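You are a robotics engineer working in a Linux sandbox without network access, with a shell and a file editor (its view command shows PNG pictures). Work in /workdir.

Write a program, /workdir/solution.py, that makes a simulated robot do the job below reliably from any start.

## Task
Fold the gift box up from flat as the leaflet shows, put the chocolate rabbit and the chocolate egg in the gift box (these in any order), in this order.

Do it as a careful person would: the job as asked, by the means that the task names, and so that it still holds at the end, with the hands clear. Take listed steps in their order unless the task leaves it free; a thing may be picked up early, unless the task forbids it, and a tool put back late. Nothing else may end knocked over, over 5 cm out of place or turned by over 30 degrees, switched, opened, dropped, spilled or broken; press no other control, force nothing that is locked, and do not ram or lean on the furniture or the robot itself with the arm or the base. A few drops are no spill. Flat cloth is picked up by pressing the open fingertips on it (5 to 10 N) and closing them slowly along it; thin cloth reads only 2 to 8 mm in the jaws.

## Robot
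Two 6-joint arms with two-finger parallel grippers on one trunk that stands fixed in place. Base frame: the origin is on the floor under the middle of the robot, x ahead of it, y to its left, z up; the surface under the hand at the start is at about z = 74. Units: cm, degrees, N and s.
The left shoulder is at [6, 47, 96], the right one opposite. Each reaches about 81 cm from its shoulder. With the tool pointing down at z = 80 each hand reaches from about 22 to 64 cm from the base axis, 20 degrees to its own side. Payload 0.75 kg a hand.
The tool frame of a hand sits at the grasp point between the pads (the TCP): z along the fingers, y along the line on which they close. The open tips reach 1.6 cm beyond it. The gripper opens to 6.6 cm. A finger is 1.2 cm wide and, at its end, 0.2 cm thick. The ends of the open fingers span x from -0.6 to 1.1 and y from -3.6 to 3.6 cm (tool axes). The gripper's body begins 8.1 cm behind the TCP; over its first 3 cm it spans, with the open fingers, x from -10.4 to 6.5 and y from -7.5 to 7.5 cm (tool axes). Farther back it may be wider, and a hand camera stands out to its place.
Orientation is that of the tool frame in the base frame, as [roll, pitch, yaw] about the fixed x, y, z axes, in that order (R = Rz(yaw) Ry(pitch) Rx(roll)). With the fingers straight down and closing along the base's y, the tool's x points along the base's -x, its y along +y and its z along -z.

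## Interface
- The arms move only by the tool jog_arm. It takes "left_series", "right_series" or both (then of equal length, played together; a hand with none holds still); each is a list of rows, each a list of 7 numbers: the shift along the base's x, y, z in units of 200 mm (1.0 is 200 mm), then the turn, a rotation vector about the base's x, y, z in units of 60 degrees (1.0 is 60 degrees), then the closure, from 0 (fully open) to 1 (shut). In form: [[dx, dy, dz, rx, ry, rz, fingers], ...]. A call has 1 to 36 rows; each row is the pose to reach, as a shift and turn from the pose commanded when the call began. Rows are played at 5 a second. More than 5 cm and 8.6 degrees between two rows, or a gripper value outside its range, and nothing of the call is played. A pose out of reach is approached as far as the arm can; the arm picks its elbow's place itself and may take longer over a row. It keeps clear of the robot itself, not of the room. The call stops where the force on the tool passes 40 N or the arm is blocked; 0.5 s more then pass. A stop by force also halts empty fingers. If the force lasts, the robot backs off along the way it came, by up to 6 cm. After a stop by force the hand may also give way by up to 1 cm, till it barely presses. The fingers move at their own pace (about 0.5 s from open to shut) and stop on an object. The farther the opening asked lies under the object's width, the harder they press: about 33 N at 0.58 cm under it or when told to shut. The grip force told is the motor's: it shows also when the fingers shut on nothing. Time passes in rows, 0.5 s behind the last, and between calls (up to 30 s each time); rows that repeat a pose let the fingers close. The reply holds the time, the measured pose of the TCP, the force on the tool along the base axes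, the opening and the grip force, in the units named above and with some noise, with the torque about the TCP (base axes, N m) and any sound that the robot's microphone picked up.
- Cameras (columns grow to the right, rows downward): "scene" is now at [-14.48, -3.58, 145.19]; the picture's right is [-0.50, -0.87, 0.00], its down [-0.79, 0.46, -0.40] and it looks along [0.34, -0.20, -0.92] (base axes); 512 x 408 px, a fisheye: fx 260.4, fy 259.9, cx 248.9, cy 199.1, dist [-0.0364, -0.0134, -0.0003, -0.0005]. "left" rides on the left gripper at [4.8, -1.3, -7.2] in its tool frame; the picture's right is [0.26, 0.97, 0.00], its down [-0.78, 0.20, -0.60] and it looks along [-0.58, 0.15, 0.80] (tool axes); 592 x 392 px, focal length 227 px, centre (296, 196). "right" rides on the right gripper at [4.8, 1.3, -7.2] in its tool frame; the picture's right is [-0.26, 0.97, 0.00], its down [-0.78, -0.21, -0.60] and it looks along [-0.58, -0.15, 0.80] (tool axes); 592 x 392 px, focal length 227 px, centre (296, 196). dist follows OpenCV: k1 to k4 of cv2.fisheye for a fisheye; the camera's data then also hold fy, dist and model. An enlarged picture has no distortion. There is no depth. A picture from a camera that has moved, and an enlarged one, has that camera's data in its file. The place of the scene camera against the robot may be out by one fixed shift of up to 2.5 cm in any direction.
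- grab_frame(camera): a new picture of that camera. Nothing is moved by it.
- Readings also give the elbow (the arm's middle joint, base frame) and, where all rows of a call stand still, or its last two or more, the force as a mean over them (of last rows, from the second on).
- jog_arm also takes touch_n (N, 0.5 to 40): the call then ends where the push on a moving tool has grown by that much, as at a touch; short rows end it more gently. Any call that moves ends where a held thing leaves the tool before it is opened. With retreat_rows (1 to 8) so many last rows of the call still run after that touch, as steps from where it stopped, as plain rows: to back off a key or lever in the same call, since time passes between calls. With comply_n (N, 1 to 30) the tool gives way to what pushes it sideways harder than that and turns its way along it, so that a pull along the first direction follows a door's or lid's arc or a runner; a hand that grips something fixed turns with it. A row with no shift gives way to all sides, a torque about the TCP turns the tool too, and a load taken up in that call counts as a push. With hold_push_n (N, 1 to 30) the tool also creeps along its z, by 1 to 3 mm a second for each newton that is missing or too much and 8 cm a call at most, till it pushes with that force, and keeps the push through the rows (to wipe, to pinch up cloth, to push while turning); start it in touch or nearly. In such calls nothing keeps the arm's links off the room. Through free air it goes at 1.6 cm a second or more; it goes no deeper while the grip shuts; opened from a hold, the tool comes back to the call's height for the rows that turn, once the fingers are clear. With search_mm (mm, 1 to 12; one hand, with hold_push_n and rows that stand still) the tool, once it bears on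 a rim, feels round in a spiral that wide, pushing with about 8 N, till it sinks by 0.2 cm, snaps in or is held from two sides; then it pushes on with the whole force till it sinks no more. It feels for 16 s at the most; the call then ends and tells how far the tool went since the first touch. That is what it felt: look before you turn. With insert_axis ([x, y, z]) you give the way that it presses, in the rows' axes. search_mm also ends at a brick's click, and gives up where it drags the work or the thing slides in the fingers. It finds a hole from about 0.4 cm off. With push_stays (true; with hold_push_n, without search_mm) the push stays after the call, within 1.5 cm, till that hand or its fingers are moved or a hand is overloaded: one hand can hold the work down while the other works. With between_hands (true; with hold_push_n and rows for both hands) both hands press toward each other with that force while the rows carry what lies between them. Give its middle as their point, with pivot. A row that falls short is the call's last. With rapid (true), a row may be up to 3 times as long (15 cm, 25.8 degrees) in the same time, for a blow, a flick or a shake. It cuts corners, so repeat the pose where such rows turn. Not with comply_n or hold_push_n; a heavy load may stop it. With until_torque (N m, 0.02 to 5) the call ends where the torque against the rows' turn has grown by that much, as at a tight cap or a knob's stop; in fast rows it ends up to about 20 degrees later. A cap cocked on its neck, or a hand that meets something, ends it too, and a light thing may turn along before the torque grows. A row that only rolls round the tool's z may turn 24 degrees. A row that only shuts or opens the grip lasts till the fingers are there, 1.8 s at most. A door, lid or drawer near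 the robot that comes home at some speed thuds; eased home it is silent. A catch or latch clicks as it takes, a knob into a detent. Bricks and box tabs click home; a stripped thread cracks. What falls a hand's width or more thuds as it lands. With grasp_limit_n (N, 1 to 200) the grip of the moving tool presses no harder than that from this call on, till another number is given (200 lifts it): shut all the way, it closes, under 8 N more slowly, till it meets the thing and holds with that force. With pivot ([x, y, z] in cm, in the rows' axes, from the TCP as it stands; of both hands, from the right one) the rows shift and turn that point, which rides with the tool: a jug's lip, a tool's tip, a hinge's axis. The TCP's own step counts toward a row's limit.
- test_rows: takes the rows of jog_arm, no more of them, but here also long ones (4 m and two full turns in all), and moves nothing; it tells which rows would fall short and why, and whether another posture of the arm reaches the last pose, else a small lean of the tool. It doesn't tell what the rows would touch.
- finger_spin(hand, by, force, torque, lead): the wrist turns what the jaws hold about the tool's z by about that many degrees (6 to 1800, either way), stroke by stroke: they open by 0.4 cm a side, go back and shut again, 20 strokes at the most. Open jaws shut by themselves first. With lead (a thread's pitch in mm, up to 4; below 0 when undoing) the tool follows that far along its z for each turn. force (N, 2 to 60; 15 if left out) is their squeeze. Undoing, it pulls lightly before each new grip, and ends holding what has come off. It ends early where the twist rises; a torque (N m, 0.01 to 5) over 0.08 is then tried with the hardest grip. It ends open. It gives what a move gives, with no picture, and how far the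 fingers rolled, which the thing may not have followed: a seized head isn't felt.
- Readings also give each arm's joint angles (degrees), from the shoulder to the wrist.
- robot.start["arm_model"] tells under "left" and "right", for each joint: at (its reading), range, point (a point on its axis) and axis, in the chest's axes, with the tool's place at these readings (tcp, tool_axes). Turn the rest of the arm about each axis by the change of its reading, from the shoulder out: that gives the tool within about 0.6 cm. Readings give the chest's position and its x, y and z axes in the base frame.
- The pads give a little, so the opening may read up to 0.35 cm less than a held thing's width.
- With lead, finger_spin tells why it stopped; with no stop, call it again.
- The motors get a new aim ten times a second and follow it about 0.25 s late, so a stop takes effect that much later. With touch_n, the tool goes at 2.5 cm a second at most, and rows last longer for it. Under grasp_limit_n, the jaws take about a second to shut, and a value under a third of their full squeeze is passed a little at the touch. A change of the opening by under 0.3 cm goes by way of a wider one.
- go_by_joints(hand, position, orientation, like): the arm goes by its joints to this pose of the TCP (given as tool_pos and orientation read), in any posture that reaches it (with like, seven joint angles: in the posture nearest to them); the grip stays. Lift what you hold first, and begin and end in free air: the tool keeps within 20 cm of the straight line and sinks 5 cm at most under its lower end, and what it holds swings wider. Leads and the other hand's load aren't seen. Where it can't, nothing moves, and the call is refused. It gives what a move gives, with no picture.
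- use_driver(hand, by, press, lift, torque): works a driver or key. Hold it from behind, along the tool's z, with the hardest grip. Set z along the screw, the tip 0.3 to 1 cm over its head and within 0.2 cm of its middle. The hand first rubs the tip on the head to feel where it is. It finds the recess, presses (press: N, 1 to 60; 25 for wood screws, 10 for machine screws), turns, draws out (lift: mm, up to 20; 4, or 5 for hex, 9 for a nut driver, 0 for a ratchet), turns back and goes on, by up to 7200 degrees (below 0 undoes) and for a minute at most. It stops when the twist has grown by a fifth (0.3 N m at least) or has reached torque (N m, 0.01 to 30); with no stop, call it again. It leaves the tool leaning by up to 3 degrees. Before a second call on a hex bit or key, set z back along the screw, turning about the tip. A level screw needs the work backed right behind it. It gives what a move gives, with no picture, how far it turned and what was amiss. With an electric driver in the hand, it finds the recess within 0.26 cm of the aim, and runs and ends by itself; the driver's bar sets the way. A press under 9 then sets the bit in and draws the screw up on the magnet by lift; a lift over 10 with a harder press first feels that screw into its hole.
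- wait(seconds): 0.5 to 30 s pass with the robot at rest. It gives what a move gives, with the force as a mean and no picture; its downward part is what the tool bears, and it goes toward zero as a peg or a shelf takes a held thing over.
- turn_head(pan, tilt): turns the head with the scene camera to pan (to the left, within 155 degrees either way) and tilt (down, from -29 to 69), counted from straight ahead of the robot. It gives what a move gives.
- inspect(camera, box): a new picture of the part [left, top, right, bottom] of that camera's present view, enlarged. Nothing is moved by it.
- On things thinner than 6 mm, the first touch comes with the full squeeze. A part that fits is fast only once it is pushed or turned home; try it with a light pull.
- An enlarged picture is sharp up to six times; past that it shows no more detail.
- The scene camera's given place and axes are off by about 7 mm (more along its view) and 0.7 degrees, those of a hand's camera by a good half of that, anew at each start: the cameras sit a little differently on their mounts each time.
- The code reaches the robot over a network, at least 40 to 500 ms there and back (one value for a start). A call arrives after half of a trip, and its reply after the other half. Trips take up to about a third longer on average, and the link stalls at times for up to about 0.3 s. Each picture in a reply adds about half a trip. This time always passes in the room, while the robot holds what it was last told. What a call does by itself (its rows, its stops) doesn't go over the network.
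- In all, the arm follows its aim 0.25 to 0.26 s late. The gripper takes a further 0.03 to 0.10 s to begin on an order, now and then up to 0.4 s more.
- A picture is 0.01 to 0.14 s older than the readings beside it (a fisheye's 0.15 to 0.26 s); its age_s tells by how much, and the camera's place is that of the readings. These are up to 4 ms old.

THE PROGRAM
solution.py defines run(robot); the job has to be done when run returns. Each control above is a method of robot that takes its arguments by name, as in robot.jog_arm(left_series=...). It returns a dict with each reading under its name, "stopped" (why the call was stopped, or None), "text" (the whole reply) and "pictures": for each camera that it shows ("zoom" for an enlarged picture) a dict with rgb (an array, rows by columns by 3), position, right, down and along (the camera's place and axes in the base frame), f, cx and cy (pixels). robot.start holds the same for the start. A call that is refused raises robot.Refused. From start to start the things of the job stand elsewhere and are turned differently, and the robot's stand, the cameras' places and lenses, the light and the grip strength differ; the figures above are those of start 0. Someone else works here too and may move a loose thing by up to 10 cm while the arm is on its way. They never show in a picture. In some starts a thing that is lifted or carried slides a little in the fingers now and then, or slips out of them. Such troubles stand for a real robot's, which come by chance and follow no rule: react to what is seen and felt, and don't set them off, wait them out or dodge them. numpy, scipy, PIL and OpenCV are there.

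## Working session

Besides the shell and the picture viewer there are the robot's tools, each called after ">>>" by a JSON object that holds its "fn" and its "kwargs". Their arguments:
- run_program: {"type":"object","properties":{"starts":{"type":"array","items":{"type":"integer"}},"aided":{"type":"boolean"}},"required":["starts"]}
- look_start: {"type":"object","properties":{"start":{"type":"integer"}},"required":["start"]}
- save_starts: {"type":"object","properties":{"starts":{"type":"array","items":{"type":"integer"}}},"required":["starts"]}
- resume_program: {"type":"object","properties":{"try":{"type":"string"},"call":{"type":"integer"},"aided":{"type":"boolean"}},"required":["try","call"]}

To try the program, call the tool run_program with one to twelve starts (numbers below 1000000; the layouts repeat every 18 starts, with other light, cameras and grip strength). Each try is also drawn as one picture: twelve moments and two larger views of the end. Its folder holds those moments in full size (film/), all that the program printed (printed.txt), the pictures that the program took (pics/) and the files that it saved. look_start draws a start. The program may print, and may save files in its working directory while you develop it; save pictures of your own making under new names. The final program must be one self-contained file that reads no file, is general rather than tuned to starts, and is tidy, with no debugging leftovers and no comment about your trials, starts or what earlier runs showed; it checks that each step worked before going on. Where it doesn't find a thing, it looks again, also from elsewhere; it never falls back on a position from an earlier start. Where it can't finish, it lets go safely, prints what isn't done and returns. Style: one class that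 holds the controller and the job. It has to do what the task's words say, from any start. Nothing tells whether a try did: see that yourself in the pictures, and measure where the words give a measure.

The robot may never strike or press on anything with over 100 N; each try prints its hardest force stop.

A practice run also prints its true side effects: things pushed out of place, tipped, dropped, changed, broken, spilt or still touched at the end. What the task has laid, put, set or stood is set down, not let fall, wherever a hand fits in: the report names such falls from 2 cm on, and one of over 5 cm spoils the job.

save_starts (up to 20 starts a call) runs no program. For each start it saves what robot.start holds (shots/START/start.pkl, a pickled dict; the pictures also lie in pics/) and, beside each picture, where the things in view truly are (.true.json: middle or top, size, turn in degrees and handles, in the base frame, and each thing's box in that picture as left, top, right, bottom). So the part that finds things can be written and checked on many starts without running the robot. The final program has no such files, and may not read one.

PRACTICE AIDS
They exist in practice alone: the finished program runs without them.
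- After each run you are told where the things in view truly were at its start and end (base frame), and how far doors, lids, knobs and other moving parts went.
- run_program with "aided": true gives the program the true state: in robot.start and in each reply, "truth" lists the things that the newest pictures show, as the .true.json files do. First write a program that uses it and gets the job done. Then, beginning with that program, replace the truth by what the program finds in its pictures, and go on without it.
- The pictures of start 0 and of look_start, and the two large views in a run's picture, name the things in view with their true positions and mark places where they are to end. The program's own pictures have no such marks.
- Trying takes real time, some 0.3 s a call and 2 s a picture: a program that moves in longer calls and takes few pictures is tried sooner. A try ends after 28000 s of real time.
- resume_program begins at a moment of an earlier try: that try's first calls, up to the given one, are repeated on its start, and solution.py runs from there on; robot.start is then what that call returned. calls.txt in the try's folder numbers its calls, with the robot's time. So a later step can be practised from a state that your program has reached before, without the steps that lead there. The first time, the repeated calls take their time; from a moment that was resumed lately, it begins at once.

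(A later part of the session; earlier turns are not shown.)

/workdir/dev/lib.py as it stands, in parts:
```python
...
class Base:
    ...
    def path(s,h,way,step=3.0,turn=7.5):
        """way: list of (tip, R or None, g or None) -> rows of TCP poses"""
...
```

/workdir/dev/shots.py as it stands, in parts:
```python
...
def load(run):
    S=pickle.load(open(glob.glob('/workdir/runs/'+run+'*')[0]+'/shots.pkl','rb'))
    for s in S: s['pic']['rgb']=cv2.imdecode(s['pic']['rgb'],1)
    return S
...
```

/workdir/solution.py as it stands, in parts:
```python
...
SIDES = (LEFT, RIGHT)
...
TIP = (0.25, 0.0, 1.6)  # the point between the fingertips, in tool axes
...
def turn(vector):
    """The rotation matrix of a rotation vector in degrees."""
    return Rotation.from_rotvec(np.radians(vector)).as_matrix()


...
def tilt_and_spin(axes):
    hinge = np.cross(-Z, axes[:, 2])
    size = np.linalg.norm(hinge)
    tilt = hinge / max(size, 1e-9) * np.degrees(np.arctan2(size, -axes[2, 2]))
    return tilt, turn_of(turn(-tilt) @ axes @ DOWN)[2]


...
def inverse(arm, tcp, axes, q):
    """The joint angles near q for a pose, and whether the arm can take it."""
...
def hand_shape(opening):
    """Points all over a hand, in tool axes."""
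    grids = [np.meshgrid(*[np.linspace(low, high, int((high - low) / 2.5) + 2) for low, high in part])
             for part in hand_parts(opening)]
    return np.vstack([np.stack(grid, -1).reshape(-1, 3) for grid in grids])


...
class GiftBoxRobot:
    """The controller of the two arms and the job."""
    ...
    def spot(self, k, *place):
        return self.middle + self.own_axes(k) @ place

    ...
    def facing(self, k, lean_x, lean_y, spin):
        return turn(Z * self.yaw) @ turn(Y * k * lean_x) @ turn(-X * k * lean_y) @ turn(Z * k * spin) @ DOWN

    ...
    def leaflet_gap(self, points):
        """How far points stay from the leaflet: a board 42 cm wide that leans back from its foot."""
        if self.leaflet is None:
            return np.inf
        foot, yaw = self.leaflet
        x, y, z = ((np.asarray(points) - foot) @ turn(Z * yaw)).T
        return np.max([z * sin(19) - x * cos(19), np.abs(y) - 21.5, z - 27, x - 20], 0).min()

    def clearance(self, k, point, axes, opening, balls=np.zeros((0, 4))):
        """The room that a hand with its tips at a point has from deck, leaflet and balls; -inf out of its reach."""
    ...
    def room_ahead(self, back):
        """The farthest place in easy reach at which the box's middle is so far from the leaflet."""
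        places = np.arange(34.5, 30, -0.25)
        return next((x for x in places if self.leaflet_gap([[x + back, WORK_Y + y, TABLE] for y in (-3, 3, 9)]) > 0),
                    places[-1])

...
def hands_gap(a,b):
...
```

```bash
cd /workdir; cat > /tmp/t3.py <<'EOF'
import sys,pickle; sys.path.insert(0,'/workdir/dev')
src=open('/workdir/solution.py').read(); exec(src)
class R: pass
r=R(); r.start=pickle.load(open('/workdir/shots/8/start.pkl','rb')); s=GiftBoxRobot(r)
def pose(k,x,y,z,att,point,op):
    A=s.facing(k,*att); return (s.spot(k,x,y,z)-A@point,A,op)
for bx in (34,35,36,37):
  s.middle=np.array([bx,4,74.]); s.yaw=0
  for HL in (25,30,35):
    o=[]
    for k in SIDES:
        H=pose(-k,0,-10.6,.5,(0,HL,90),TIP,0)
        q,ok=inverse(s.hands[-k].arm,H[0],H[1],[60,25,70,0,70,60]); 
        o.append(f"clr{s.clearance(-k,s.spot(-k,0,-10.6,.5),H[1],0):.1f} q{q.round()}")
        for L in (25,30,35):
            g=[hands_gap(H,pose(k,0,y,z,(0,L,0),(0.25,k*1.5,1.6),3)) for y,z in ((20,.4),(17,2),(15.4,2.9))]
            if bx==34: o.append(f"L{L}:{min(g):.1f}")
    print(bx,HL,*o)
# ears reach
for bx in (33,34,35,36,37):
  for yaw in (-8,0,8):
    s.middle=np.array([bx,4,74.]); s.yaw=yaw; o=[]
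    for k in SIDES:
      for side in SIDES:
        c=[]
        for x,y,lean in ((9.3,12.8,0),(6.3,12.9,14),(4.2,12.2,14),(2.9,10.3,8),(5.1,5.8,-8)):
            T,A,_=pose(k,x*side,y,1.4,(lean*side,15,90),(0,-1.8*side,1.6),3.6); c.append(s.clearance(k,T+A@TIP,A,3.6))
        o.append(np.round(min(c),1))
    print(bx,yaw,*o)
print(s.hands[1].arm.range)
EOF
python3 /tmp/t3.py
```

```text
34 25 clr-inf q[ 62.  69.  35.  14.  55. 146.] L25:-0.7 L30:-0.3 L35:0.2 clr9.1 q[ 58.  51.  71.  22.  38. 133.] L25:-0.7 L30:-0.3 L35:0.2
34 30 clr9.1 q[ 61.  65.  45.  20.  45. 140.] L25:0.0 L30:0.4 L35:1.0 clr9.1 q[ 57.  50.  76.  31.  32. 123.] L25:0.0 L30:0.4 L35:1.0
34 35 clr9.1 q[ 60.  62.  53.  28.  37. 132.] L25:0.8 L30:1.3 L35:1.8 clr9.1 q[ 56.  49.  81.  45.  27. 110.] L25:0.8 L30:1.3 L35:1.8
35 25 clr-inf q[ 61.  72.  30.  14.  57. 146.] clr10.1 q[ 57.  52.  69.  22.  39. 132.]
35 30 clr10.1 q[ 60.  66.  42.  20.  47. 140.] clr10.1 q[ 56.  51.  74.  31.  33. 123.]
35 35 clr10.1 q[ 59.  63.  50.  28.  39. 132.] clr10.1 q[ 55.  50.  79.  44.  29. 110.]
36 25 clr-inf q[ 60.  75.  22.  14.  61. 146.] clr11.1 q[ 56.  53.  67.  21.  40. 132.]
36 30 clr11.1 q[ 59.  68.  38.  20.  49. 139.] clr11.1 q[ 55.  52.  72.  31.  34. 123.]
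36 35 clr11.1 q[ 59.  65.  47.  28.  40. 132.] clr11.1 q[ 54.  51.  77.  43.  30. 110.]
37 25 clr-inf q[ 59.  89.  -6.  13.  75. 148.] clr12.1 q[ 55.  54.  65.  21.  42. 131.]
37 30 clr-inf q[ 58.  70.  34.  20.  51. 139.] clr12.1 q[ 54.  53.  70.  30.  36. 122.]
37 35 clr12.1 q[ 58.  67.  44.  27.  42. 132.] clr12.1 q[ 53.  52.  75.  42.  31. 111.]
33 -8 10.6 2.5 -inf 8.3
33 0 9.6 0.5 0.5 9.6
33 8 8.3 -inf 2.5 10.6
34 -8 11.6 3.5 -inf 9.3
34 0 10.6 1.5 1.5 10.6
34 8 9.3 -inf 3.5 11.6
35 -8 12.6 4.5 -inf 10.3
35 0 11.6 2.5 2.5 11.6
35 8 10.3 -inf 4.5 12.6
36 -8 13.6 5.5 -inf 11.3
36 0 12.6 3.5 3.5 12.6
36 8 11.3 -inf 5.5 13.6
37 -8 14.6 6.5 -inf 12.3
37 0 13.6 4.5 4.5 13.6
37 8 12.3 -inf 6.5 14.6
[[-175.  175.]
 [-104.   70.]
 [   2.  178.]
 [-175.  175.]
 [-105.  126.]
 [-175.  175.]]
```

```bash
cd /workdir; cat > /tmp/t3.py <<'EOF'
import sys,pickle,json,glob; sys.path.insert(0,'/workdir/dev')
src=open('/workdir/solution.py').read(); exec(src)
class R: pass
r=R(); r.start=pickle.load(open('/workdir/shots/8/start.pkl','rb')); s=GiftBoxRobot(r)
def pose(k,x,y,z,att,point,op):
    A=s.facing(k,*att); return (s.spot(k,x,y,z)-A@point,A,op)
for n in range(18):
    L=None
    for m in (n,n+18,n+36):
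      for f in glob.glob(f'/workdir/shots/{m}/**/*.true.json',recursive=True):
        d=json.load(open(f)); d=d if isinstance(d,list) else d.get('things',d)
        for t in d:
            if t['name']=='leaflet': L=t
    if L is None: continue
    yaw=L['yaw']+90; s.leaflet=(np.array([*L['centre'][:2],74.])-turn(Z*yaw)@[4.6,0,0],yaw)
    if s.leaflet[0][0]>60: continue
    o=[]
    for bx in (35.5,37):
      s.middle=np.array([bx,1,74.]); s.yaw=0
      for k in SIDES:
        side=k; c=[]
        for x,y,z,lean,op in ((9.3,12.8,1.4,0,3.6),(6.3,12.9,1.4,14,3.6),(9.8,4,3.5,0,4.5)):
            T,A,_=pose(k,x*side,y,z,(lean*side,15,90),(0,-op/2*side,1.6),op); c.append(s.leaflet_gap(T+hand_shape(op)@A.T))
        T,A,_=pose(k,0,20,0,(0,10,0),(.25,k*3.3,1.6),6.6); c.append(s.leaflet_gap(T+hand_shape(6.6)@A.T))
        o.append(np.round(min(c),1))
    print(n,s.leaflet[0][:2],yaw,'A',s.room_ahead(16),*o)
s.leaflet=None
for bx in (34.8,35.5,37):
  for by in (-.5,1,2.5):
   for yaw in (-3.5,3.5):
    s.middle=np.array([bx,by,74.]); s.yaw=yaw; o=[]
    for k in SIDES:
        side=-k;c=[]
        for x,y,lean in ((9.3,12.8,0),(6.3,12.9,14),(4.2,12.2,14),(2.9,10.3,8),(5.1,5.8,-8)):
            T,A,_=pose(k,x*side,y,1.4,(lean*side,15,90),(0,-1.8*side,1.6),3.6); c.append(abs(inverse(s.hands[k].arm,T,A,[-k*60,40,70,0,70,-k*60+k*k*90*-k*1 if 0 else 0])[0][5]) if 0 else 0)
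            toward=T-s.hands[k].arm.point[0]; h=-k*np.degrees(np.arctan2(toward[1],toward[0])); c[-1]=abs(inverse(s.hands[k].arm,T,A,[h,25,70,0,70,h+k*tilt_and_spin(A)[1]])[0][5])
        H=pose(-k,0,-10.6,.5,(0,33,90),TIP,0); q,ok=inverse(s.hands[-k].arm,H[0],H[1],[60,25,70,0,70,60])
        o.append(f"q6 {max(c):.0f} sh {q[1]:.0f}")
    print(bx,by,yaw,*o)
EOF
python3 /tmp/t3.py
```

```text
4 [52.7 -1. ] -2.0 A 34.5 5.6 4.4 4.2 3.0
12 [53.5  5.6] 8.0 A 34.5 4.0 7.9 2.6 6.5
13 [57.6  8.1] -1.0 A 34.5 9.7 9.2 8.3 7.7
16 [57.7  5.9] 16.0 A 34.5 6.1 12.7 4.7 11.3
17 [ 56.3 -16.2] 2.0 A 34.5 8.1 8.3 6.7 6.9
34.8 -0.5 -3.5 q6 143 sh 55 q6 167 sh 57
34.8 -0.5 3.5 q6 168 sh 55 q6 141 sh 57
34.8 1 -3.5 q6 140 sh 58 q6 168 sh 54
34.8 1 3.5 q6 167 sh 58 q6 144 sh 54
34.8 2.5 -3.5 q6 136 sh 61 q6 168 sh 52
34.8 2.5 3.5 q6 166 sh 61 q6 146 sh 52
35.5 -0.5 -3.5 q6 141 sh 56 q6 164 sh 58
35.5 -0.5 3.5 q6 165 sh 56 q6 138 sh 58
35.5 1 -3.5 q6 137 sh 58 q6 165 sh 55
35.5 1 3.5 q6 164 sh 59 q6 142 sh 55
35.5 2.5 -3.5 q6 133 sh 61 q6 166 sh 53
35.5 2.5 3.5 q6 163 sh 62 q6 144 sh 53
37 -0.5 -3.5 q6 136 sh 58 q6 159 sh 60
37 -0.5 3.5 q6 160 sh 58 q6 134 sh 59
37 1 -3.5 q6 133 sh 60 q6 160 sh 57
37 1 3.5 q6 158 sh 61 q6 137 sh 57
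37 2.5 -3.5 q6 129 sh 64 q6 162 sh 54
37 2.5 3.5 q6 156 sh 64 q6 140 sh 54
```

```bash
cd /workdir; ls; ls dev; wc -l dev/p*.py dev/wrap.py; cat dev/p1_head.py
```

```text
bak
dev
m.png
m0.png
m1.png
pics
runs
shots
solution.py
start0
brief.py
c1.py
e1.py
e10.py
e11.py
e12.py
e13.py
e14.py
e15.py
e2.py
e3.py
e4.py
e5.py
e6.py
e7.py
e8.py
e9.py
ed.py
id.py
id2.py
lc.sh
lg.sh
lib.py
mk.sh
mont.py
p1_head.py
p2_see.py
p3_motion.py
p4_073.bak
p4_fold.py
p5_job.py
rab.py
shots.py
show.sh
sk.py
sk_064.py
tc.py
tf.py
top.py
vis.py
wrap.py
  283 dev/p1_head.py
  136 dev/p2_see.py
  436 dev/p3_motion.py
  198 dev/p4_fold.py
  266 dev/p5_job.py
   88 dev/wrap.py
 1407 total
"""Folds a roll-end gift box from its flat blank and puts a chocolate egg and rabbit into it.

Lengths are in cm, angles in degrees, forces in N. A hand is named by its side k: +1 left, -1 right.
The box frame lies in the middle of the box's floor, z counted from the table. Each hand sees it
in its own coordinates: y points to the end that this hand folds and x to the long wall that it
folds (the left hand takes the back wall), so one description of a move serves both hands.
A hand's attitude is (lean toward x, lean toward y, spin); at spin 0 the jaws close along y.
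"""
import re
from itertools import product
from types import SimpleNamespace

import cv2
import numpy as np
from scipy import ndimage
from scipy.optimize import least_squares, minimize
from scipy.spatial.transform import Rotation

LEFT, RIGHT = 1, -1
SIDES = (LEFT, RIGHT)
NAMES = {LEFT: "left", RIGHT: "right"}
X, Y, Z = np.eye(3)
DOWN = np.diag([-1.0, 1.0, -1.0])
TABLE = 74.0
DECK = 17.3  # the hands must stay ahead of the robot's own deck
OPEN = 6.6

# The arms: driven joints, their friction band (deg), stiffness (N m / deg) and give under gravity.
JOINTS = [0, 1, 3, 4, 5, 6]
BAND = np.array([0.2, 1.2, 0.46, 0.15, 0.15, 0.15])
STIFFNESS = np.array([3.0, 3.5, 5.2, 1.0, 1.3, 0.7])
SAG = np.array([0.0, 3.24, 0.72, 8.0, 3.7, 0.0])
AT_REST = np.array([0.0, 0.35, 0.0, 0.0, 0.0, 0.0])
TIP = (0.25, 0.0, 1.6)  # the point between the fingertips, in tool axes
PADS = (0.25, 0.0, 0.75)
CORNERS = np.array([[0.85, -3.33, 1.6], [0.85, 3.33, 1.6]])  # of the open fingertips, nearest to the camera

# The blank.
CARD = 0.3
HALF_WIDTH, HALF_LENGTH, WALL = 6.15, 9.3, 4.85
TOP_HINGE, FLAP_EDGE = 14.15, 19.35
EAR = [(0.4, 0), (4.65, 0), (4.65, 3.3), (3.2, 5.3), (0.4, 5.3)]
DOTS = np.array([[(1.5 - j) * 2.715 + 0.33 * (-1) ** i, (2.5 - i) * 2.67, CARD]
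                 for i in range(6) for j in range(4)])
PINK_DOTS = np.array([(i + j) % 3 == 1 for i in range(6) for j in range(4)])

# The chocolates, as balls (x, y, z, radius), and the ways they can rest (roll, point to grip them by).
CHOCOLATES = {
    "egg": (np.array([[0, -1.9, 1.5, 1.5], [0, 1.9, 1.5, 1.5], [0.65, -1.3, 1.5, 1.5], [-0.65, -1.3, 1.5, 1.5],
                      [0.9, -0.3, 1.5, 1.5], [-0.9, -0.3, 1.5, 1.5], [0.6, 0.9, 1.5, 1.5], [-0.6, 0.9, 1.5, 1.5]]),
            [(0, (0, -0.2, 1.3))]),
    "rabbit": (np.array([[0, -0.6, 2.2, 2.1], [0.85, -0.4, 1.6, 1.65], [-0.85, -0.4, 1.6, 1.65], [0, 0.8, 3.3, 1.9],
                         [0, 0.6, 2.1, 1.5], [-0.1, 1.2, 6.4, 1.4], [-0.4, 2.2, 6.3, 0.8], [1, -0.2, 6.9, 0.8],
                         [0, -0.9, 6.6, 0.7], [1.6, -1.2, 6.6, 0.6], [0.1, -1.8, 6.5, 0.5], [0, -2.6, 1.2, 0.6],
                         [1.45, 1.5, 0.6, 0.65], [-1.45, 1.5, 0.6, 0.65]]),
               [(0, (0, -0.3, 1.8)), (93, (0, 0, 2.7)), (-102, (0, 0, 2.7))])}
GENTLE = 9  # the squeeze that hollow chocolate is held with

# The box is folded here, where both hands reach all of it.
WORK_X, WORK_Y = 36.5, 4.0
UPRIGHT, RESTING, HOLDING = (0, 0, 0), (0, 22, 0), (0, 22, 90)


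def sin(angle):
    return np.sin(np.radians(angle))


def cos(angle):
    return np.cos(np.radians(angle))


def turn(vector):
    """The rotation matrix of a rotation vector in degrees."""
    return Rotation.from_rotvec(np.radians(vector)).as_matrix()


def turn_of(matrix):
    return np.degrees(Rotation.from_matrix(matrix).as_rotvec())


def oriented(tilt, spin):
    """A tool that points down, spun about the vertical and then tilted."""
    return turn(tilt) @ turn(Z * spin) @ DOWN


def tilt_and_spin(axes):
    hinge = np.cross(-Z, axes[:, 2])
    size = np.linalg.norm(hinge)
    tilt = hinge / max(size, 1e-9) * np.degrees(np.arctan2(size, -axes[2, 2]))
    return tilt, turn_of(turn(-tilt) @ axes @ DOWN)[2]


# ---------------------------------------------------------------- the arms

def forward(arm, q):
    """The TCP, the tool's axes and the Jacobian (per degree) at the joint angles q."""
    axes, shift, hinges, points = np.eye(3), np.zeros(3), [], []
    for axis, point, angle in zip(arm.axis, arm.point, q - arm.at):
        hinges.append(axes @ axis)
        points.append(axes @ point + shift)
        step = turn(axis * angle)
        shift = axes @ (point - step @ point) + shift
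        axes = axes @ step
    tcp = axes @ arm.tcp + shift
    hinges = np.array(hinges)
    sweep = np.radians(np.cross(hinges, tcp - np.array(points)))
    return tcp, axes @ arm.axes, np.vstack([sweep.T, hinges.T])


def inverse(arm, tcp, axes, q):
    """The joint angles near q for a pose, and whether the arm can take it."""
    q = np.array(q, float)
    for _ in range(40):
        now, now_axes, jacobian = forward(arm, q)
        miss = np.r_[tcp - now, turn_of(axes @ now_axes.T)]
        if np.abs(miss).max() < 1e-3:
            return q, bool(np.all((q > arm.range[:, 0] + 1) & (q < arm.range[:, 1] - 1)))
        step = np.linalg.solve(jacobian.T @ jacobian + 1e-5 * np.eye(6), jacobian.T @ miss)
        q += step * min(1, 20 / np.abs(step).max())
    return q, False


def sag(arm, q):
    """How far each joint gives under the arm's weight."""
    _, axes, jacobian = forward(arm, q)
    lever = np.cross(jacobian[3:].T, 0.014 * axes[:, 0] - 0.155 * axes[:, 2])[:, 2]
    return (0.573 * jacobian[2] + lever) * SAG


def hand_parts(opening):
    """The rail, motor, camera, wrist and fingers of a hand as blocks (from, to) along the tool's axes."""
    parts = [(-2.6, 2.6, -7.6, 7.6, -11.5, -7.0), (-10.6, -2.6, -2.3, 2.3, -13.0, -8.0),
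             (2.6, 6.5, -2.6, 2.6, -8.8, -5.8), (-2.8, 2.8, -3.0, 3.0, -22.0, -11.0)]
    half = opening / 2
    for back, front, wide, thick in ((-7.0, -3.0, 1.7, 2.8), (-3.0, -0.7, 1.3, 1.9), (-0.7, 1.6, 0.9, 0.8)):
        parts += [(-wide, wide, half, half + thick, back, front), (-wide, wide, -half - thick, -half, back, front)]
    return np.reshape(parts, (-1, 3, 2))


def hand_shape(opening):
    """Points all over a hand, in tool axes."""
    grids = [np.meshgrid(*[np.linspace(low, high, int((high - low) / 2.5) + 2) for low, high in part])
             for part in hand_parts(opening)]
    return np.vstack([np.stack(grid, -1).reshape(-1, 3) for grid in grids])


def hand_gap(tcp, axes, opening, balls):
    """The room between a hand and balls (x, y, z, radius)."""
    parts, middles = hand_parts(opening), ((balls[:, :3] - tcp) @ axes)[:, None]
    outside = np.maximum(parts[..., 0] - middles, middles - parts[..., 1])
    gaps = np.linalg.norm(outside.clip(0), axis=2) + outside.max(2).clip(max=0) - balls[:, 3:]
    return gaps.min(initial=np.inf)


# ---------------------------------------------------------------- the cameras

def camera_axes(picture):
    return np.array([picture["right"], picture["down"], picture["along"]])


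def project(picture, points):
    """The pixels at which a picture shows points of the base frame."""
    x, y, z = np.moveaxis((np.asarray(points, float) - picture["position"]) @ camera_axes(picture).T, -1, 0)
    if picture.get("model") == "fisheye":
        radius = np.hypot(x, y) + 1e-9
        angle = np.arctan2(radius, z)
        scale = angle * np.polyval([*picture["dist"][::-1], 1], angle ** 2) / radius
    else:
        scale = 1 / np.maximum(z, 0.1)
    return np.stack([picture["cx"] + picture["f"] * scale * x,
                     picture["cy"] + picture.get("fy", picture["f"]) * scale * y], -1) - 0.5


def on_level(picture, pixels, height):
    """Where the rays through pixels of an undistorted picture meet a level above the table."""
    flat = (np.asarray(pixels, float) + 0.5 - [picture["cx"], picture["cy"]]) / picture["f"]
    rays = np.concatenate([flat, np.ones_like(flat[..., :1])], -1) @ camera_axes(picture)
    length = (TABLE + height - picture["position"][2]) / np.minimum(rays[..., 2], -1e-3)
    return picture["position"] + rays * length[..., None]


def sample(picture, layer, points):
    """The values of a layer of a picture at points of the base frame; NaN outside of it."""
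    u, v = np.moveaxis(project(picture, points), -1, 0)
    return ndimage.map_coordinates(layer.astype(np.float32), [v, u], order=1, cval=np.nan)


def colours(picture, blur=0.8):
    return cv2.GaussianBlur(picture["rgb"].astype(np.float32), (0, 0), blur).transpose(2, 0, 1) + 1


def card_mask(picture):
    red, green, blue = colours(picture)
    return (blue < 0.66 * green) & (red > 0.9 * green) & (red < 1.75 * green) & (green > 22)


def dot_blobs(picture):
    """The pixels of the round holes in the card's colour, and which of them are pink."""
    labels, _ = ndimage.label(~card_mask(picture))
    rim = np.r_[labels[0], labels[-1], labels[:, 0], labels[:, -1]]
    pixels, pink = [], []
    for label, (rows, columns) in ndimage.value_indices(labels, ignore_value=0).items():
        if not 12 < len(rows) < 3000 or label in rim:
            continue
        blob = np.c_[columns, rows]
        small, large = np.sqrt(np.linalg.eigvalsh(np.cov(on_level(picture, blob, CARD)[:, :2].T)).clip(0))
        if small > 0.16 and large < min(0.46, 1.8 * small):
            red, green, _ = np.median(picture["rgb"][rows, columns], 0)
            pixels.append(blob.mean(0))
            pink.append(red > 1.38 * green)
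    return np.reshape(pixels, (-1, 2)), np.array(pink, bool)


def find_dots(picture):
    """The pixels of the dots on the box's floor and their places in the box frame, or None."""
    pixels, pink = dot_blobs(picture)
    if len(pixels) < 7:
        return None
    seen = on_level(picture, pixels, CARD) @ [1, 1j, 0]
    best, placed = 0, None
    for yaw in np.radians(np.arange(-90, 90, 3)):
        pattern = DOTS @ [1, 1j, 0] * np.exp(1j * yaw)
        middles = (seen[:, None] - pattern)[pink[:, None] == PINK_DOTS]
        apart = np.abs(middles[:, None] - middles)
        votes = np.clip(1 - (apart / 0.8) ** 2, 0, 1).sum(1)
        if votes.max() > best:
            best, placed = votes.max(), pattern + middles[apart[votes.argmax()] < 0.55].mean()
    misses = np.abs(seen[:, None] - placed)
    good = misses.min(1) < 0.8
    if best < 5.5 or good.sum() < max(7, 0.6 * len(seen)):
        return None
    return pixels[good], DOTS[misses.argmin(1)[good]]


def floor_pose(picture, pixels, dots):
    """The middle and yaw of the box's floor, and how much too large the picture shows it."""
    seen, pattern = on_level(picture, pixels, CARD) @ [1, 1j, 0], dots @ [1, 1j, 0]
    weights = np.ones(len(seen))
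    for _ in range(4):
        factor, middle = np.linalg.lstsq(np.c_[pattern, np.ones(len(seen))] * weights[:, None],
                                         seen * weights, rcond=None)[0]
        weights = 1 / np.maximum(np.abs(factor * pattern + middle - seen), 0.05)
    return np.array([middle.real, middle.imag, TABLE]), np.degrees(np.angle(factor)), abs(factor)


def moved_camera(picture, shift, rotation=(0, 0, 0)):
    right, down, along = camera_axes(picture) @ turn(rotation).T
    return dict(picture, position=picture["position"] + shift, right=right, down=down, along=along)


def mount_error(pictures, tcp, axes):
    """How far a hand's camera is from its given place, in tool axes, by where it shows the open fingertips."""
    picture, light = pictures[0], np.max([colours(each, 0.6).max(0) for each in pictures], 0)
    pixels = []
    for corner in CORNERS:
        near, beyond = project(picture, tcp + [corner, corner + [0.5, -0.12 * corner[1], 0.8]] @ axes.T)
        u, v = near.astype(int) - 35
        window = cv2.resize(light[v:v + 70, u:u + 70], None, fx=4, fy=4).clip(0, 255).astype(np.uint8)
        labels, _ = ndimage.label(cv2.threshold(window, 0, 1, cv2.THRESH_BINARY_INV + cv2.THRESH_OTSU)[1])
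        finger = np.argwhere(labels == np.bincount(labels[labels > 0]).argmax())[:, ::-1]
        pixels.append((finger[(finger @ (beyond - near)).argmax()] + 0.5) / 4 - 0.5 + [u, v])
    fit = least_squares(lambda x: (project(moved_camera(picture, axes @ x), tcp + CORNERS @ axes.T) - pixels).ravel(),
                        np.zeros(3))
    return fit.x if np.abs(fit.fun).max() < 2.5 and np.linalg.norm(fit.x) < 2 else None


def find_leaflet(picture):
    """The middle and yaw of the leaflet's foot: a long straight step from blue mat to white board."""
    red, green, blue = colours(picture)
    blueness, card = np.log(blue / red), card_mask(picture)
    depth, width = np.arange(36, 76, 0.25), np.arange(-50, 50, 0.5)
    best, found = 0, None
    for yaw in np.arange(-30, 31, 1.0):
        grid = np.stack(np.broadcast_arrays(depth[:, None], width, TABLE), -1) @ turn(Z * yaw).T
        tone, light, yellow = (sample(picture, layer, grid) for layer in (blueness, green, card))
        near, far = slice(0, -5), slice(5, None)
        step = np.clip(np.nan_to_num(tone[near] - tone[far]) - 0.1, 0, 0.2) / 0.2
        step *= (light[far] > 0.8 * light[near]) & (yellow[near] < 0.5) & (yellow[far] < 0.5)
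        score = ndimage.uniform_filter(step, (4, 84), mode="constant")
        if score.max() > best:
            row, column = np.unravel_index(score.argmax(), score.shape)
            best, found = score.max(), (grid[row + 2, column], yaw)
    return found if best > 0.35 else None
```

```bash
cd /workdir; cat dev/p3_motion.py
```

```text
class GiftBoxRobot:
    """The controller of the two arms and the job."""

    def __init__(self, robot):
        self.robot = robot
        self.reading = robot.start
        self.hands = {k: self.new_hand(NAMES[k]) for k in SIDES}
        self.scene = None  # the scene camera's data with the head turned to the work
        self.scene_shift = np.zeros(3)
        self.picture = None  # the newest close picture of the box
        self.middle, self.yaw = np.array([WORK_X, 0.0, TABLE]), 0.0
        self.leaflet = None
        self.folds = {**{(name, k): 0 for name in ("wall", "end", "flap") for k in SIDES},
                      **{("ear", k, side): 0 for k in SIDES for side in SIDES}}
        self.things = {}  # the chocolates as they were last seen
        self.worker = LEFT  # the hand that works while the other one holds the box
        self.carrying = False
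        self.clicks = 0
        self.resync()

    # ------------------------------------------------------------ moving the arms

    def new_hand(self, name):
        model, chest = self.reading["arm_model"][name], np.array(self.reading["chest position"])
        axis = np.array(model["axis"])[JOINTS]
        u, _, v = np.linalg.svd(np.array(model["tool_axes"]).T)
        arm = SimpleNamespace(at=np.array(model["at"])[JOINTS], range=np.array(model["range"])[JOINTS],
                              point=np.array(model["point"])[JOINTS] + chest, tcp=model["tcp"] + chest,
                              axis=axis / np.linalg.norm(axis, axis=1, keepdims=True), axes=u @ v)
        return SimpleNamespace(name=name, arm=arm, point=TIP, opening=OPEN,
                               error=np.zeros(3), twist=np.eye(3), mount=np.zeros(3), mount_turn=np.zeros(3))

    def call(self, control, **arguments):
        try:
            reply = getattr(self.robot, control)(**arguments)
        except self.robot.Refused as refusal:
            self.resync(False)
            raise RuntimeError(f"{control} was refused: {refusal}") from refusal
        self.reading = {**self.reading, **reply}
        self.clicks += sum(line.count("click") for line in reply["text"].splitlines() if line.startswith("heard"))
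        return reply

    def read_pose(self, k):
        name = NAMES[k]
        axes = Rotation.from_euler("xyz", self.reading[name + "_orientation"], degrees=True).as_matrix()
        return np.array(self.reading[name + "_tool_pos"]), axes

    def read_joints(self, k):
        guess = np.array(self.reading[NAMES[k] + "_joint angles"])[JOINTS]
        return inverse(self.hands[k].arm, *self.read_pose(k), guess)[0]

    def width(self, k):
        return self.reading[NAMES[k] + "_grip_width"]

    def tip(self, k):
        """Where the hand's working point has got to."""
        hand, (tcp, axes) = self.hands[k], self.read_pose(k)
        return tcp + hand.error + axes @ hand.twist @ hand.point

    def aim(self, k):
        """Where the hand's working point is meant to be."""
        hand = self.hands[k]
        return hand.tcp + hand.axes @ hand.point

    def rest_command(self, k):
        """The command that the robot holds after it has stopped a call."""
        arm, q = self.hands[k].arm, self.read_joints(k)
        return forward(arm, q + sag(arm, q) + BAND * AT_REST)[:2]

    def resync(self, stopped=True):
        """Go on from where the hands are; only a stop changes the pose that the robot holds them at."""
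        for k, hand in self.hands.items():
            tcp, axes = self.read_pose(k)
            hand.tcp, hand.axes, hand.q = tcp + hand.error, axes @ hand.twist, self.read_joints(k)
            hand.drag, hand.push = AT_REST.copy(), np.zeros(3)
            if stopped:
                hand.sent, hand.trim, hand.gain = self.rest_command(k), np.zeros(3), 1

    def joints_for(self, k, tcp, axes):
        hand = self.hands[k]
        return inverse(hand.arm, tcp - hand.error, axes @ hand.twist.T, hand.q)

    def plan(self, k, way, step, degrees):
        """Fine steps (TCP, axes, opening) through waypoints (point, axes, opening); None keeps a value."""
        hand = self.hands[k]
        point, (tilt, spin), opening = self.aim(k), tilt_and_spin(hand.axes), hand.opening
        steps = []
        for waypoint in way:
            target, axes, width = (*waypoint, None, None)[:3]
            target = point if target is None else np.asarray(target, float)
            new_tilt, new_spin = (tilt, spin) if axes is None else tilt_and_spin(axes)
            opening = opening if width is None else width
            angle = np.hypot(np.linalg.norm(new_tilt - tilt), new_spin - spin)
            count = max(1, int(np.ceil(max(np.linalg.norm(target - point) / step, angle / degrees) - 1e-6)))
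            for part in np.arange(1, count + 1) / count:
                axes = oriented(tilt + (new_tilt - tilt) * part, spin + (new_spin - spin) * part)
                steps.append((point + (target - point) * part - axes @ hand.point, axes, opening))
            point, tilt, spin = target, new_tilt, new_spin
        return steps

    def commands(self, k, steps, pushes, loading):
        """What to ask of the soft joints so that the hand follows the steps and exerts the pushes.

        Each joint is led by its sag, by its friction band in the way it moves (or, when loading,
        in the way it pushes) and by the torque that the push needs.
        """
        hand, rows = self.hands[k], []
        for (tcp, axes, opening), push in zip(steps, pushes):
            q, reached = self.joints_for(k, tcp, axes)
            if not reached:
                self.resync(False)
                raise RuntimeError(f"the {hand.name} hand does not reach that far")
            jacobian = forward(hand.arm, q)[2]
            lever = 0.573 * jacobian[:3] + np.cross(jacobian[3:].T, axes @ hand.point / 100).T
            strain = lever.T @ push / STIFFNESS
            hand.drag = np.clip(strain / 0.2 if loading else hand.drag + (q - hand.q) / 0.08, -1, 1)
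            hand.q, hand.tcp, hand.axes, hand.push = q, tcp, axes, push
            tcp, axes, _ = forward(hand.arm, q + sag(hand.arm, q) + BAND * hand.drag + strain)
            rows.append((tcp + hand.trim, axes, opening))
        return rows

    def within_limits(self, series):
        """The same series with rows put in wherever a step is longer than the robot takes."""
        last = {k: self.hands[k].sent for k in series}
        result = {k: [] for k in series}
        for rows in zip(*series.values()):
            moves = {k: (row[0] - last[k][0], turn_of(row[1] @ last[k][1].T)) for k, row in zip(series, rows)}
            count = max(int(max(np.linalg.norm(shift) / 4.8, np.linalg.norm(angle) / 8.3)) + 1
                        for shift, angle in moves.values())
            for (k, (shift, angle)), row in zip(moves.items(), rows):
                result[k] += [(last[k][0] + shift * part, turn(angle * part) @ last[k][1], row[2])
                              for part in np.arange(1, count + 1) / count]
                last[k] = row
        return result

    def play(self, series, **options):
        """Send series of commands to the robot; raises RuntimeError if it stops short of their end."""
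        slips = 0
        while any(series.values()):
            series = self.within_limits(series)
            rows = {NAMES[k] + "_series": [
                [*map(float, (tcp - self.hands[k].sent[0]) / 20),
                 *map(float, turn_of(axes @ self.hands[k].sent[1].T) / 60), float(1 - opening / OPEN)]
                for tcp, axes, opening in series[k][:36]] for k in series}
            reply = self.call("jog_arm", **rows, **options)
            stop, played = reply["stopped"], 36
            if stop and "held thing" in stop and slips < 4 and not self.carrying:
                # Card that shifts in the jaws ends the call like this: take the rows up again.
                slips, row = slips + 1, re.search(r"row (\d+)", stop)
                played, count = max(0, int(row.group(1)) - 2) if row else 0, len(next(iter(series.values())))
                for k, hand in self.hands.items():
                    series.setdefault(k, [(*hand.sent, hand.opening)] * count)
                    hand.sent, hand.gain = (self.rest_command(k)[0] + hand.trim, self.rest_command(k)[1]), 1
            else:
                for k in series:
                    *self.hands[k].sent, self.hands[k].opening = series[k][:played][-1]
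                if stop or "short" in reply["text"]:
                    self.resync("commanded pose is now" in reply["text"])
                    raise RuntimeError(stop or "a hand fell short of its pose")
            series = {k: commands[played:] for k, commands in series.items()}

    def drive(self, ways, pushes=None, step=2.5, degrees=5.5, dwell=0, loading=False, free=False, **options):
        """Move hands along ways in the base frame while their pushes change to the given ones.

        A push is one force, reached at the end, or a force for each step.
        A move through free air also trims away what the hand still misses by.
        """
        series = {}
        for k, way in ways.items():
            steps = self.plan(k, way, step, degrees)
            steps += steps[-1:] * (2 if free else dwell)
            old = self.hands[k].push
            new = np.asarray((pushes or {}).get(k, old), float)
            if new.ndim == 1:
                new = np.linspace(old, new, len(steps) + 1)[1:]
            series[k] = self.commands(k, steps, [*new, *[new[-1]] * len(steps)], loading)
        count = max(map(len, series.values()))
        self.play({k: rows + rows[-1:] * (count - len(rows)) for k, rows in series.items()}, **options)
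        for k in ways if free else ():
            hand = self.hands[k]
            hand.trim = hand.trim + hand.gain * np.clip(self.aim(k) - self.tip(k), -1.2, 1.2)
            hand.gain = 0.5

    def touch(self, sides, surface=None):
        """Let the fingertips bear lightly on what is under them; a known surface corrects the hands' heights."""
        self.drive({k: [(None,)] * 3 for k in sides}, {k: -5 * Z for k in sides}, loading=True)
        for k in sides:
            hand, (tcp, axes) = self.hands[k], self.read_pose(k)
            if surface is not None:
                ends = [[TIP[0] + x, y * (hand.opening / 2 + 0.2), TIP[2]] for x in (-0.6, 0.6) for y in (-1, 1)]
                lowest = (tcp + hand.error + ends @ (axes @ hand.twist).T)[:, 2].min()
                hand.error = hand.error + Z * np.clip(TABLE + surface - lowest, -0.6, 0.6)
            hand.tcp = np.r_[hand.tcp[:2], tcp[2] + hand.error[2]]
            hand.q = self.joints_for(k, hand.tcp, hand.axes)[0]

    def bear_down(self, k, force):
        """Press with a force, and leave the joints in the middle of their friction so that they keep it."""
        self.drive({k: [(None,)] * 4}, {k: -force * Z}, loading=True)
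        self.hands[k].drag = np.zeros(6)
        self.drive({k: [(None,)]})

    def set_jaws(self, k, opening, rows=3, **options):
        self.drive({k: [(None, None, opening)] * rows}, **options)

    # ------------------------------------------------------------ moving about the box

    def own_axes(self, k):
        return turn(Z * self.yaw) * [k, k, 1]

    def spot(self, k, *place):
        return self.middle + self.own_axes(k) @ place

    def own(self, k, point):
        return (point - self.middle) @ self.own_axes(k)

    def facing(self, k, lean_x, lean_y, spin):
        return turn(Z * self.yaw) @ turn(Y * k * lean_x) @ turn(-X * k * lean_y) @ turn(Z * k * spin) @ DOWN

    def way(self, k, *points):
        """Waypoints from points (x, y, z[, attitude[, opening]]) in the hand's own coordinates."""
        points = [(*point, None, None) for point in points]
        return [(self.spot(k, *p[:3]), p[3] and self.facing(k, *p[3]), p[4]) for p in points]

    def work(self, k, *points, push=None, brace=None, **options):
        """Move one hand in its own coordinates; brace is a new push for the other hand, in that one's."""
        ways, pushes = {k: self.way(k, *points)}, {}
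        if push is not None:
            pushes[k] = np.array(push) @ self.own_axes(k).T
        if brace is not None:
            ways[-k], pushes[-k] = [(None,)] * min(3, len(points)), self.own_axes(-k) @ brace
        self.drive(ways, pushes, **options)

    def line_up(self, k, attitude, opening=OPEN):
        """Turn the working hand to an attitude and the other one to hold the box, both well above it."""
        self.worker = k
        for hand in self.hands.values():
            hand.point = TIP
        self.drive({k: self.way(k, (0, 15, 11, attitude, opening)), -k: self.way(-k, (0, 11, 11, HOLDING, 0))},
                   degrees=7)
        self.confirm_box()

    def hold(self, k, x, y, force=17, lean=0):
        """Pin the card to the table with the shut fingers."""
        self.work(k, (x, y, 8, (lean, *HOLDING[1:])), (x, y, 1.5), free=True)
        self.work(k, (x, y, CARD + 0.15), step=0.5)
        self.touch([k], CARD)
        self.bear_down(k, force)
        self.confirm_box()

    def feel_table(self, k, x, y):
        """Set the working fingertip on the table; gives the height at which it just clears it."""
        self.work(k, (x, y, 0.05), step=0.5)
        self.touch([k], 0)
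        return self.aim(k)[2] - TABLE + 0.05

    def rise(self, height):
        """Take the pushes off and lift the hands straight up."""
        ways = {k: [(None,)] * 2 for k in SIDES}
        if any(hand.push.any() for hand in self.hands.values()):
            self.drive(ways, {k: np.zeros(3) for k in SIDES})
        ways = {k: [(self.aim(k) + Z * (TABLE + height - self.aim(k)[2]),)] for k in SIDES
                if self.aim(k)[2] < TABLE + height - 0.5}
        if ways:
            self.drive(ways)

    def back_off(self):
        """Get clear of the work after a move was cut short: the working hand first, then the one that holds."""
        self.carrying = False
        for k in (self.worker, -self.worker) * 2:
            try:
                if k == self.worker:
                    self.set_jaws(k, min(OPEN, self.width(k) + 1.5), grasp_limit_n=200)
                self.drive({k: [(np.r_[self.aim(k)[:2], max(self.aim(k)[2], TABLE + 10)],)]}, {k: [np.zeros(3)]}, step=1.5)
            except RuntimeError as trouble:
                print(f"backing off: {trouble}")

    def stand_by(self):
        """Let go of the box and rest the hands beside it, where they hide nothing of it."""
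        self.rise(9)
        ways = {}
        for k, hand in self.hands.items():
            hand.point = TIP
            x, y, z = self.own(k, self.aim(k))
            ways[k] = self.way(k, (x / 2, max(y, 13), max(z, 12))) + [
                (np.array([WORK_X, WORK_Y + 21 * k, TABLE + 14]), oriented(-X * k * RESTING[1], 0))]
        self.drive(ways, step=3.5, degrees=7)

    def stand_aside(self):
        """Hold the hands high and wide apart, so that the scene camera sees the whole mat."""
        for hand in self.hands.values():
            hand.point = TIP
        self.rise(14)
        self.drive({k: [(np.array([33, 39 * k, TABLE + 27]), DOWN)] for k in SIDES}, step=3.5, degrees=7)

    def leaflet_gap(self, points):
        """How far points stay from the leaflet: a board 42 cm wide that leans back from its foot."""
        if self.leaflet is None:
            return np.inf
        foot, yaw = self.leaflet
        x, y, z = ((np.asarray(points) - foot) @ turn(Z * yaw)).T
        return np.max([z * sin(19) - x * cos(19), np.abs(y) - 21.5, z - 27, x - 20], 0).min()

    def clearance(self, k, point, axes, opening, balls=np.zeros((0, 4))):
        """The room that a hand with its tips at a point has from deck, leaflet and balls; -inf out of its reach."""
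        hand, tcp = self.hands[k], point - axes @ TIP
        toward = tcp - hand.arm.point[0]
        heading = -k * np.degrees(np.arctan2(toward[1], toward[0]))
        q, reached = inverse(hand.arm, tcp, axes, [heading, 25, 70, 0, 70, heading + k * tilt_and_spin(axes)[1]])
        if not reached or q[2] < 22 or np.abs(q[3:]).max() > 165:
            return -np.inf
        points = tcp + hand_shape(opening) @ axes.T
        return min(points[:, 0].min() - DECK, self.leaflet_gap(points), hand_gap(tcp, axes, opening, balls))

    # ------------------------------------------------------------ looking

    def zoom(self, middle, reach):
        """An enlarged scene picture of the table within a reach (along x, along y) of a point."""
        corners = [[middle[0] + a * reach[0], middle[1] + b * reach[1], TABLE + z]
                   for a in (-1, 0, 1) for b in (-1, 0, 1) for z in (0, 6)]
        pixels = project(moved_camera(self.scene, self.scene_shift), corners).clip(0, self.scene["rgb"].shape[1::-1])
        box = [int(value) for value in (*pixels.min(0), *pixels.max(0))]
        return moved_camera(self.call("inspect", camera="scene", box=box)["pictures"]["zoom"], self.scene_shift)

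    def hand_picture(self, k):
        """A picture of the hand's camera, with the camera's place set right."""
        hand = self.hands[k]
        picture = self.call("grab_frame", camera=hand.name)["pictures"][hand.name]
        tcp, axes = self.read_pose(k)
        rotation, tip = axes @ hand.mount_turn, tcp + axes @ TIP
        arm = picture["position"] - tip
        return moved_camera(picture, turn(rotation) @ arm - arm + axes @ hand.mount + hand.error, rotation)

    def spot_box(self, near):
        """Look for the box's floor near a place; gives the scale at which it shows, or None."""
        for _ in range(2):
            picture = self.zoom(near, (13, 22))
            dots = find_dots(picture)
            if dots is None:
                return None
            self.middle, self.yaw, scale = floor_pose(picture, *dots)
            self.picture = picture
            if np.linalg.norm(self.middle[:2] - near[:2]) < 3:
                break
            near = self.middle
        return scale

    def glance(self):
        """Follow the box between the hands, if enough of its floor shows; tells whether it has moved far."""
        picture = self.zoom(self.middle, (11, 15))
        dots = find_dots(picture)
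        if dots is None:
            return False
        middle, yaw, _ = floor_pose(picture, *dots)
        far = np.linalg.norm(middle - self.middle) > 1.5 or abs(yaw - self.yaw) > 8
        if far and len(dots[0]) < 11:
            return False
        self.middle, self.yaw = middle, yaw
        return far

    def confirm_box(self):
        if self.glance():
            raise RuntimeError("the box has moved")

    def locate_box(self):
        """Measure where the box lies; if it is not where it was, search the mat with the hands aside."""
        scale = self.spot_box(self.middle)
        if scale is None:
            self.stand_aside()
            for near in (self.middle, *[np.array([x, y]) for x in (34, 50) for y in (0, -22, 22)]):
                scale = scale or self.spot_box(near)
        if scale is None:
            raise RuntimeError("the box is nowhere to be seen")
        return scale

    def survey(self):
        """Find the box and the leaflet."""
        self.rise(29)
        self.stand_aside()
        self.call("turn_head", pan=0, tilt=55)
        self.scene = self.call("grab_frame", camera="scene")["pictures"]["scene"]
        self.scene_shift[2] = (self.scene["position"][2] - TABLE) * (1 / self.locate_box() - 1)
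        self.locate_box()
        for reach in ((17, 40), (22, 48)):
            self.leaflet = self.leaflet or find_leaflet(self.zoom((56, 0), reach))

    def view_errors(self, k):
        """Look at the dots at three spins; gives the camera's mount error and how the hand is shifted and turned."""
        pictures, poses, shifts, turns = [], [], [], []
        for spin in (90, 0, -90):
            views = [(self.middle + [x, k * y, 10], oriented(-X * k * lean, k * spin))
                     for y, lean in ((2, 22), (6, 22), (9, 30), (13, 32), (17, 32)) for x in (0, -3, 3, -7, 7)]
            view = next((view for view in views if self.clearance(k, *view, OPEN) > 1), None)
            if view is None:
                continue
            self.drive({k: [(view[0] + 3 * Z, view[1], OPEN), view]}, step=3.5, degrees=7, free=True)
            picture = self.hand_picture(k)
            found = find_dots(picture)
            if found is None:
                continue
            pixels, dots = found[0], self.middle + found[1] @ turn(Z * self.yaw).T
            fit = least_squares(lambda x: (project(moved_camera(picture, x[:3], x[3:]), dots) - pixels).ravel(),
                                np.zeros(6), loss="soft_l1", f_scale=0.5)
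            arm = self.tip(k) - picture["position"]
            shift = fit.x[:3] + turn(fit.x[3:]) @ arm - arm
            if np.std(fit.fun) < 1.5 and np.linalg.norm(shift) < 5:
                pictures.append(picture)
                poses.append(self.read_pose(k))
                shifts.append(shift)
                turns.append(fit.x[3:] @ poses[-1][1])
        mount = mount_error(pictures, *poses[0]) if len(pictures) >= 2 else None
        if mount is None:
            return None
        return mount, np.mean([shift - axes @ mount for shift, (_, axes) in zip(shifts, poses)], 0), np.mean(turns, 0)

    def calibrate(self):
        """Tie the hands and their cameras to the scene camera by the dots that all of them see."""
        found = {}
        for k in SIDES:
            for _ in range(3):
                found[k], seen = self.view_errors(k), self.middle
                self.stand_aside()
                self.locate_box()
                if found[k] is not None and np.linalg.norm(self.middle - seen) < 0.3:
                    break
            else:
                raise RuntimeError(f"the {NAMES[k]} hand's camera does not see the box")
        offset = (found[LEFT][1] + found[RIGHT][1]) * [0.5, 0.5, 0]
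        for k, hand in self.hands.items():
            hand.mount, hand.error, hand.mount_turn = found[k][0], found[k][1] - offset, found[k][2]
            hand.twist = turn(Z * hand.mount_turn[2])
            hand.tcp, hand.axes = hand.tcp + hand.error, hand.axes @ hand.twist
        self.scene_shift, self.middle = self.scene_shift - offset, self.middle - offset
        if self.leaflet:
            self.leaflet = self.leaflet[0] - offset, self.leaflet[1]
```

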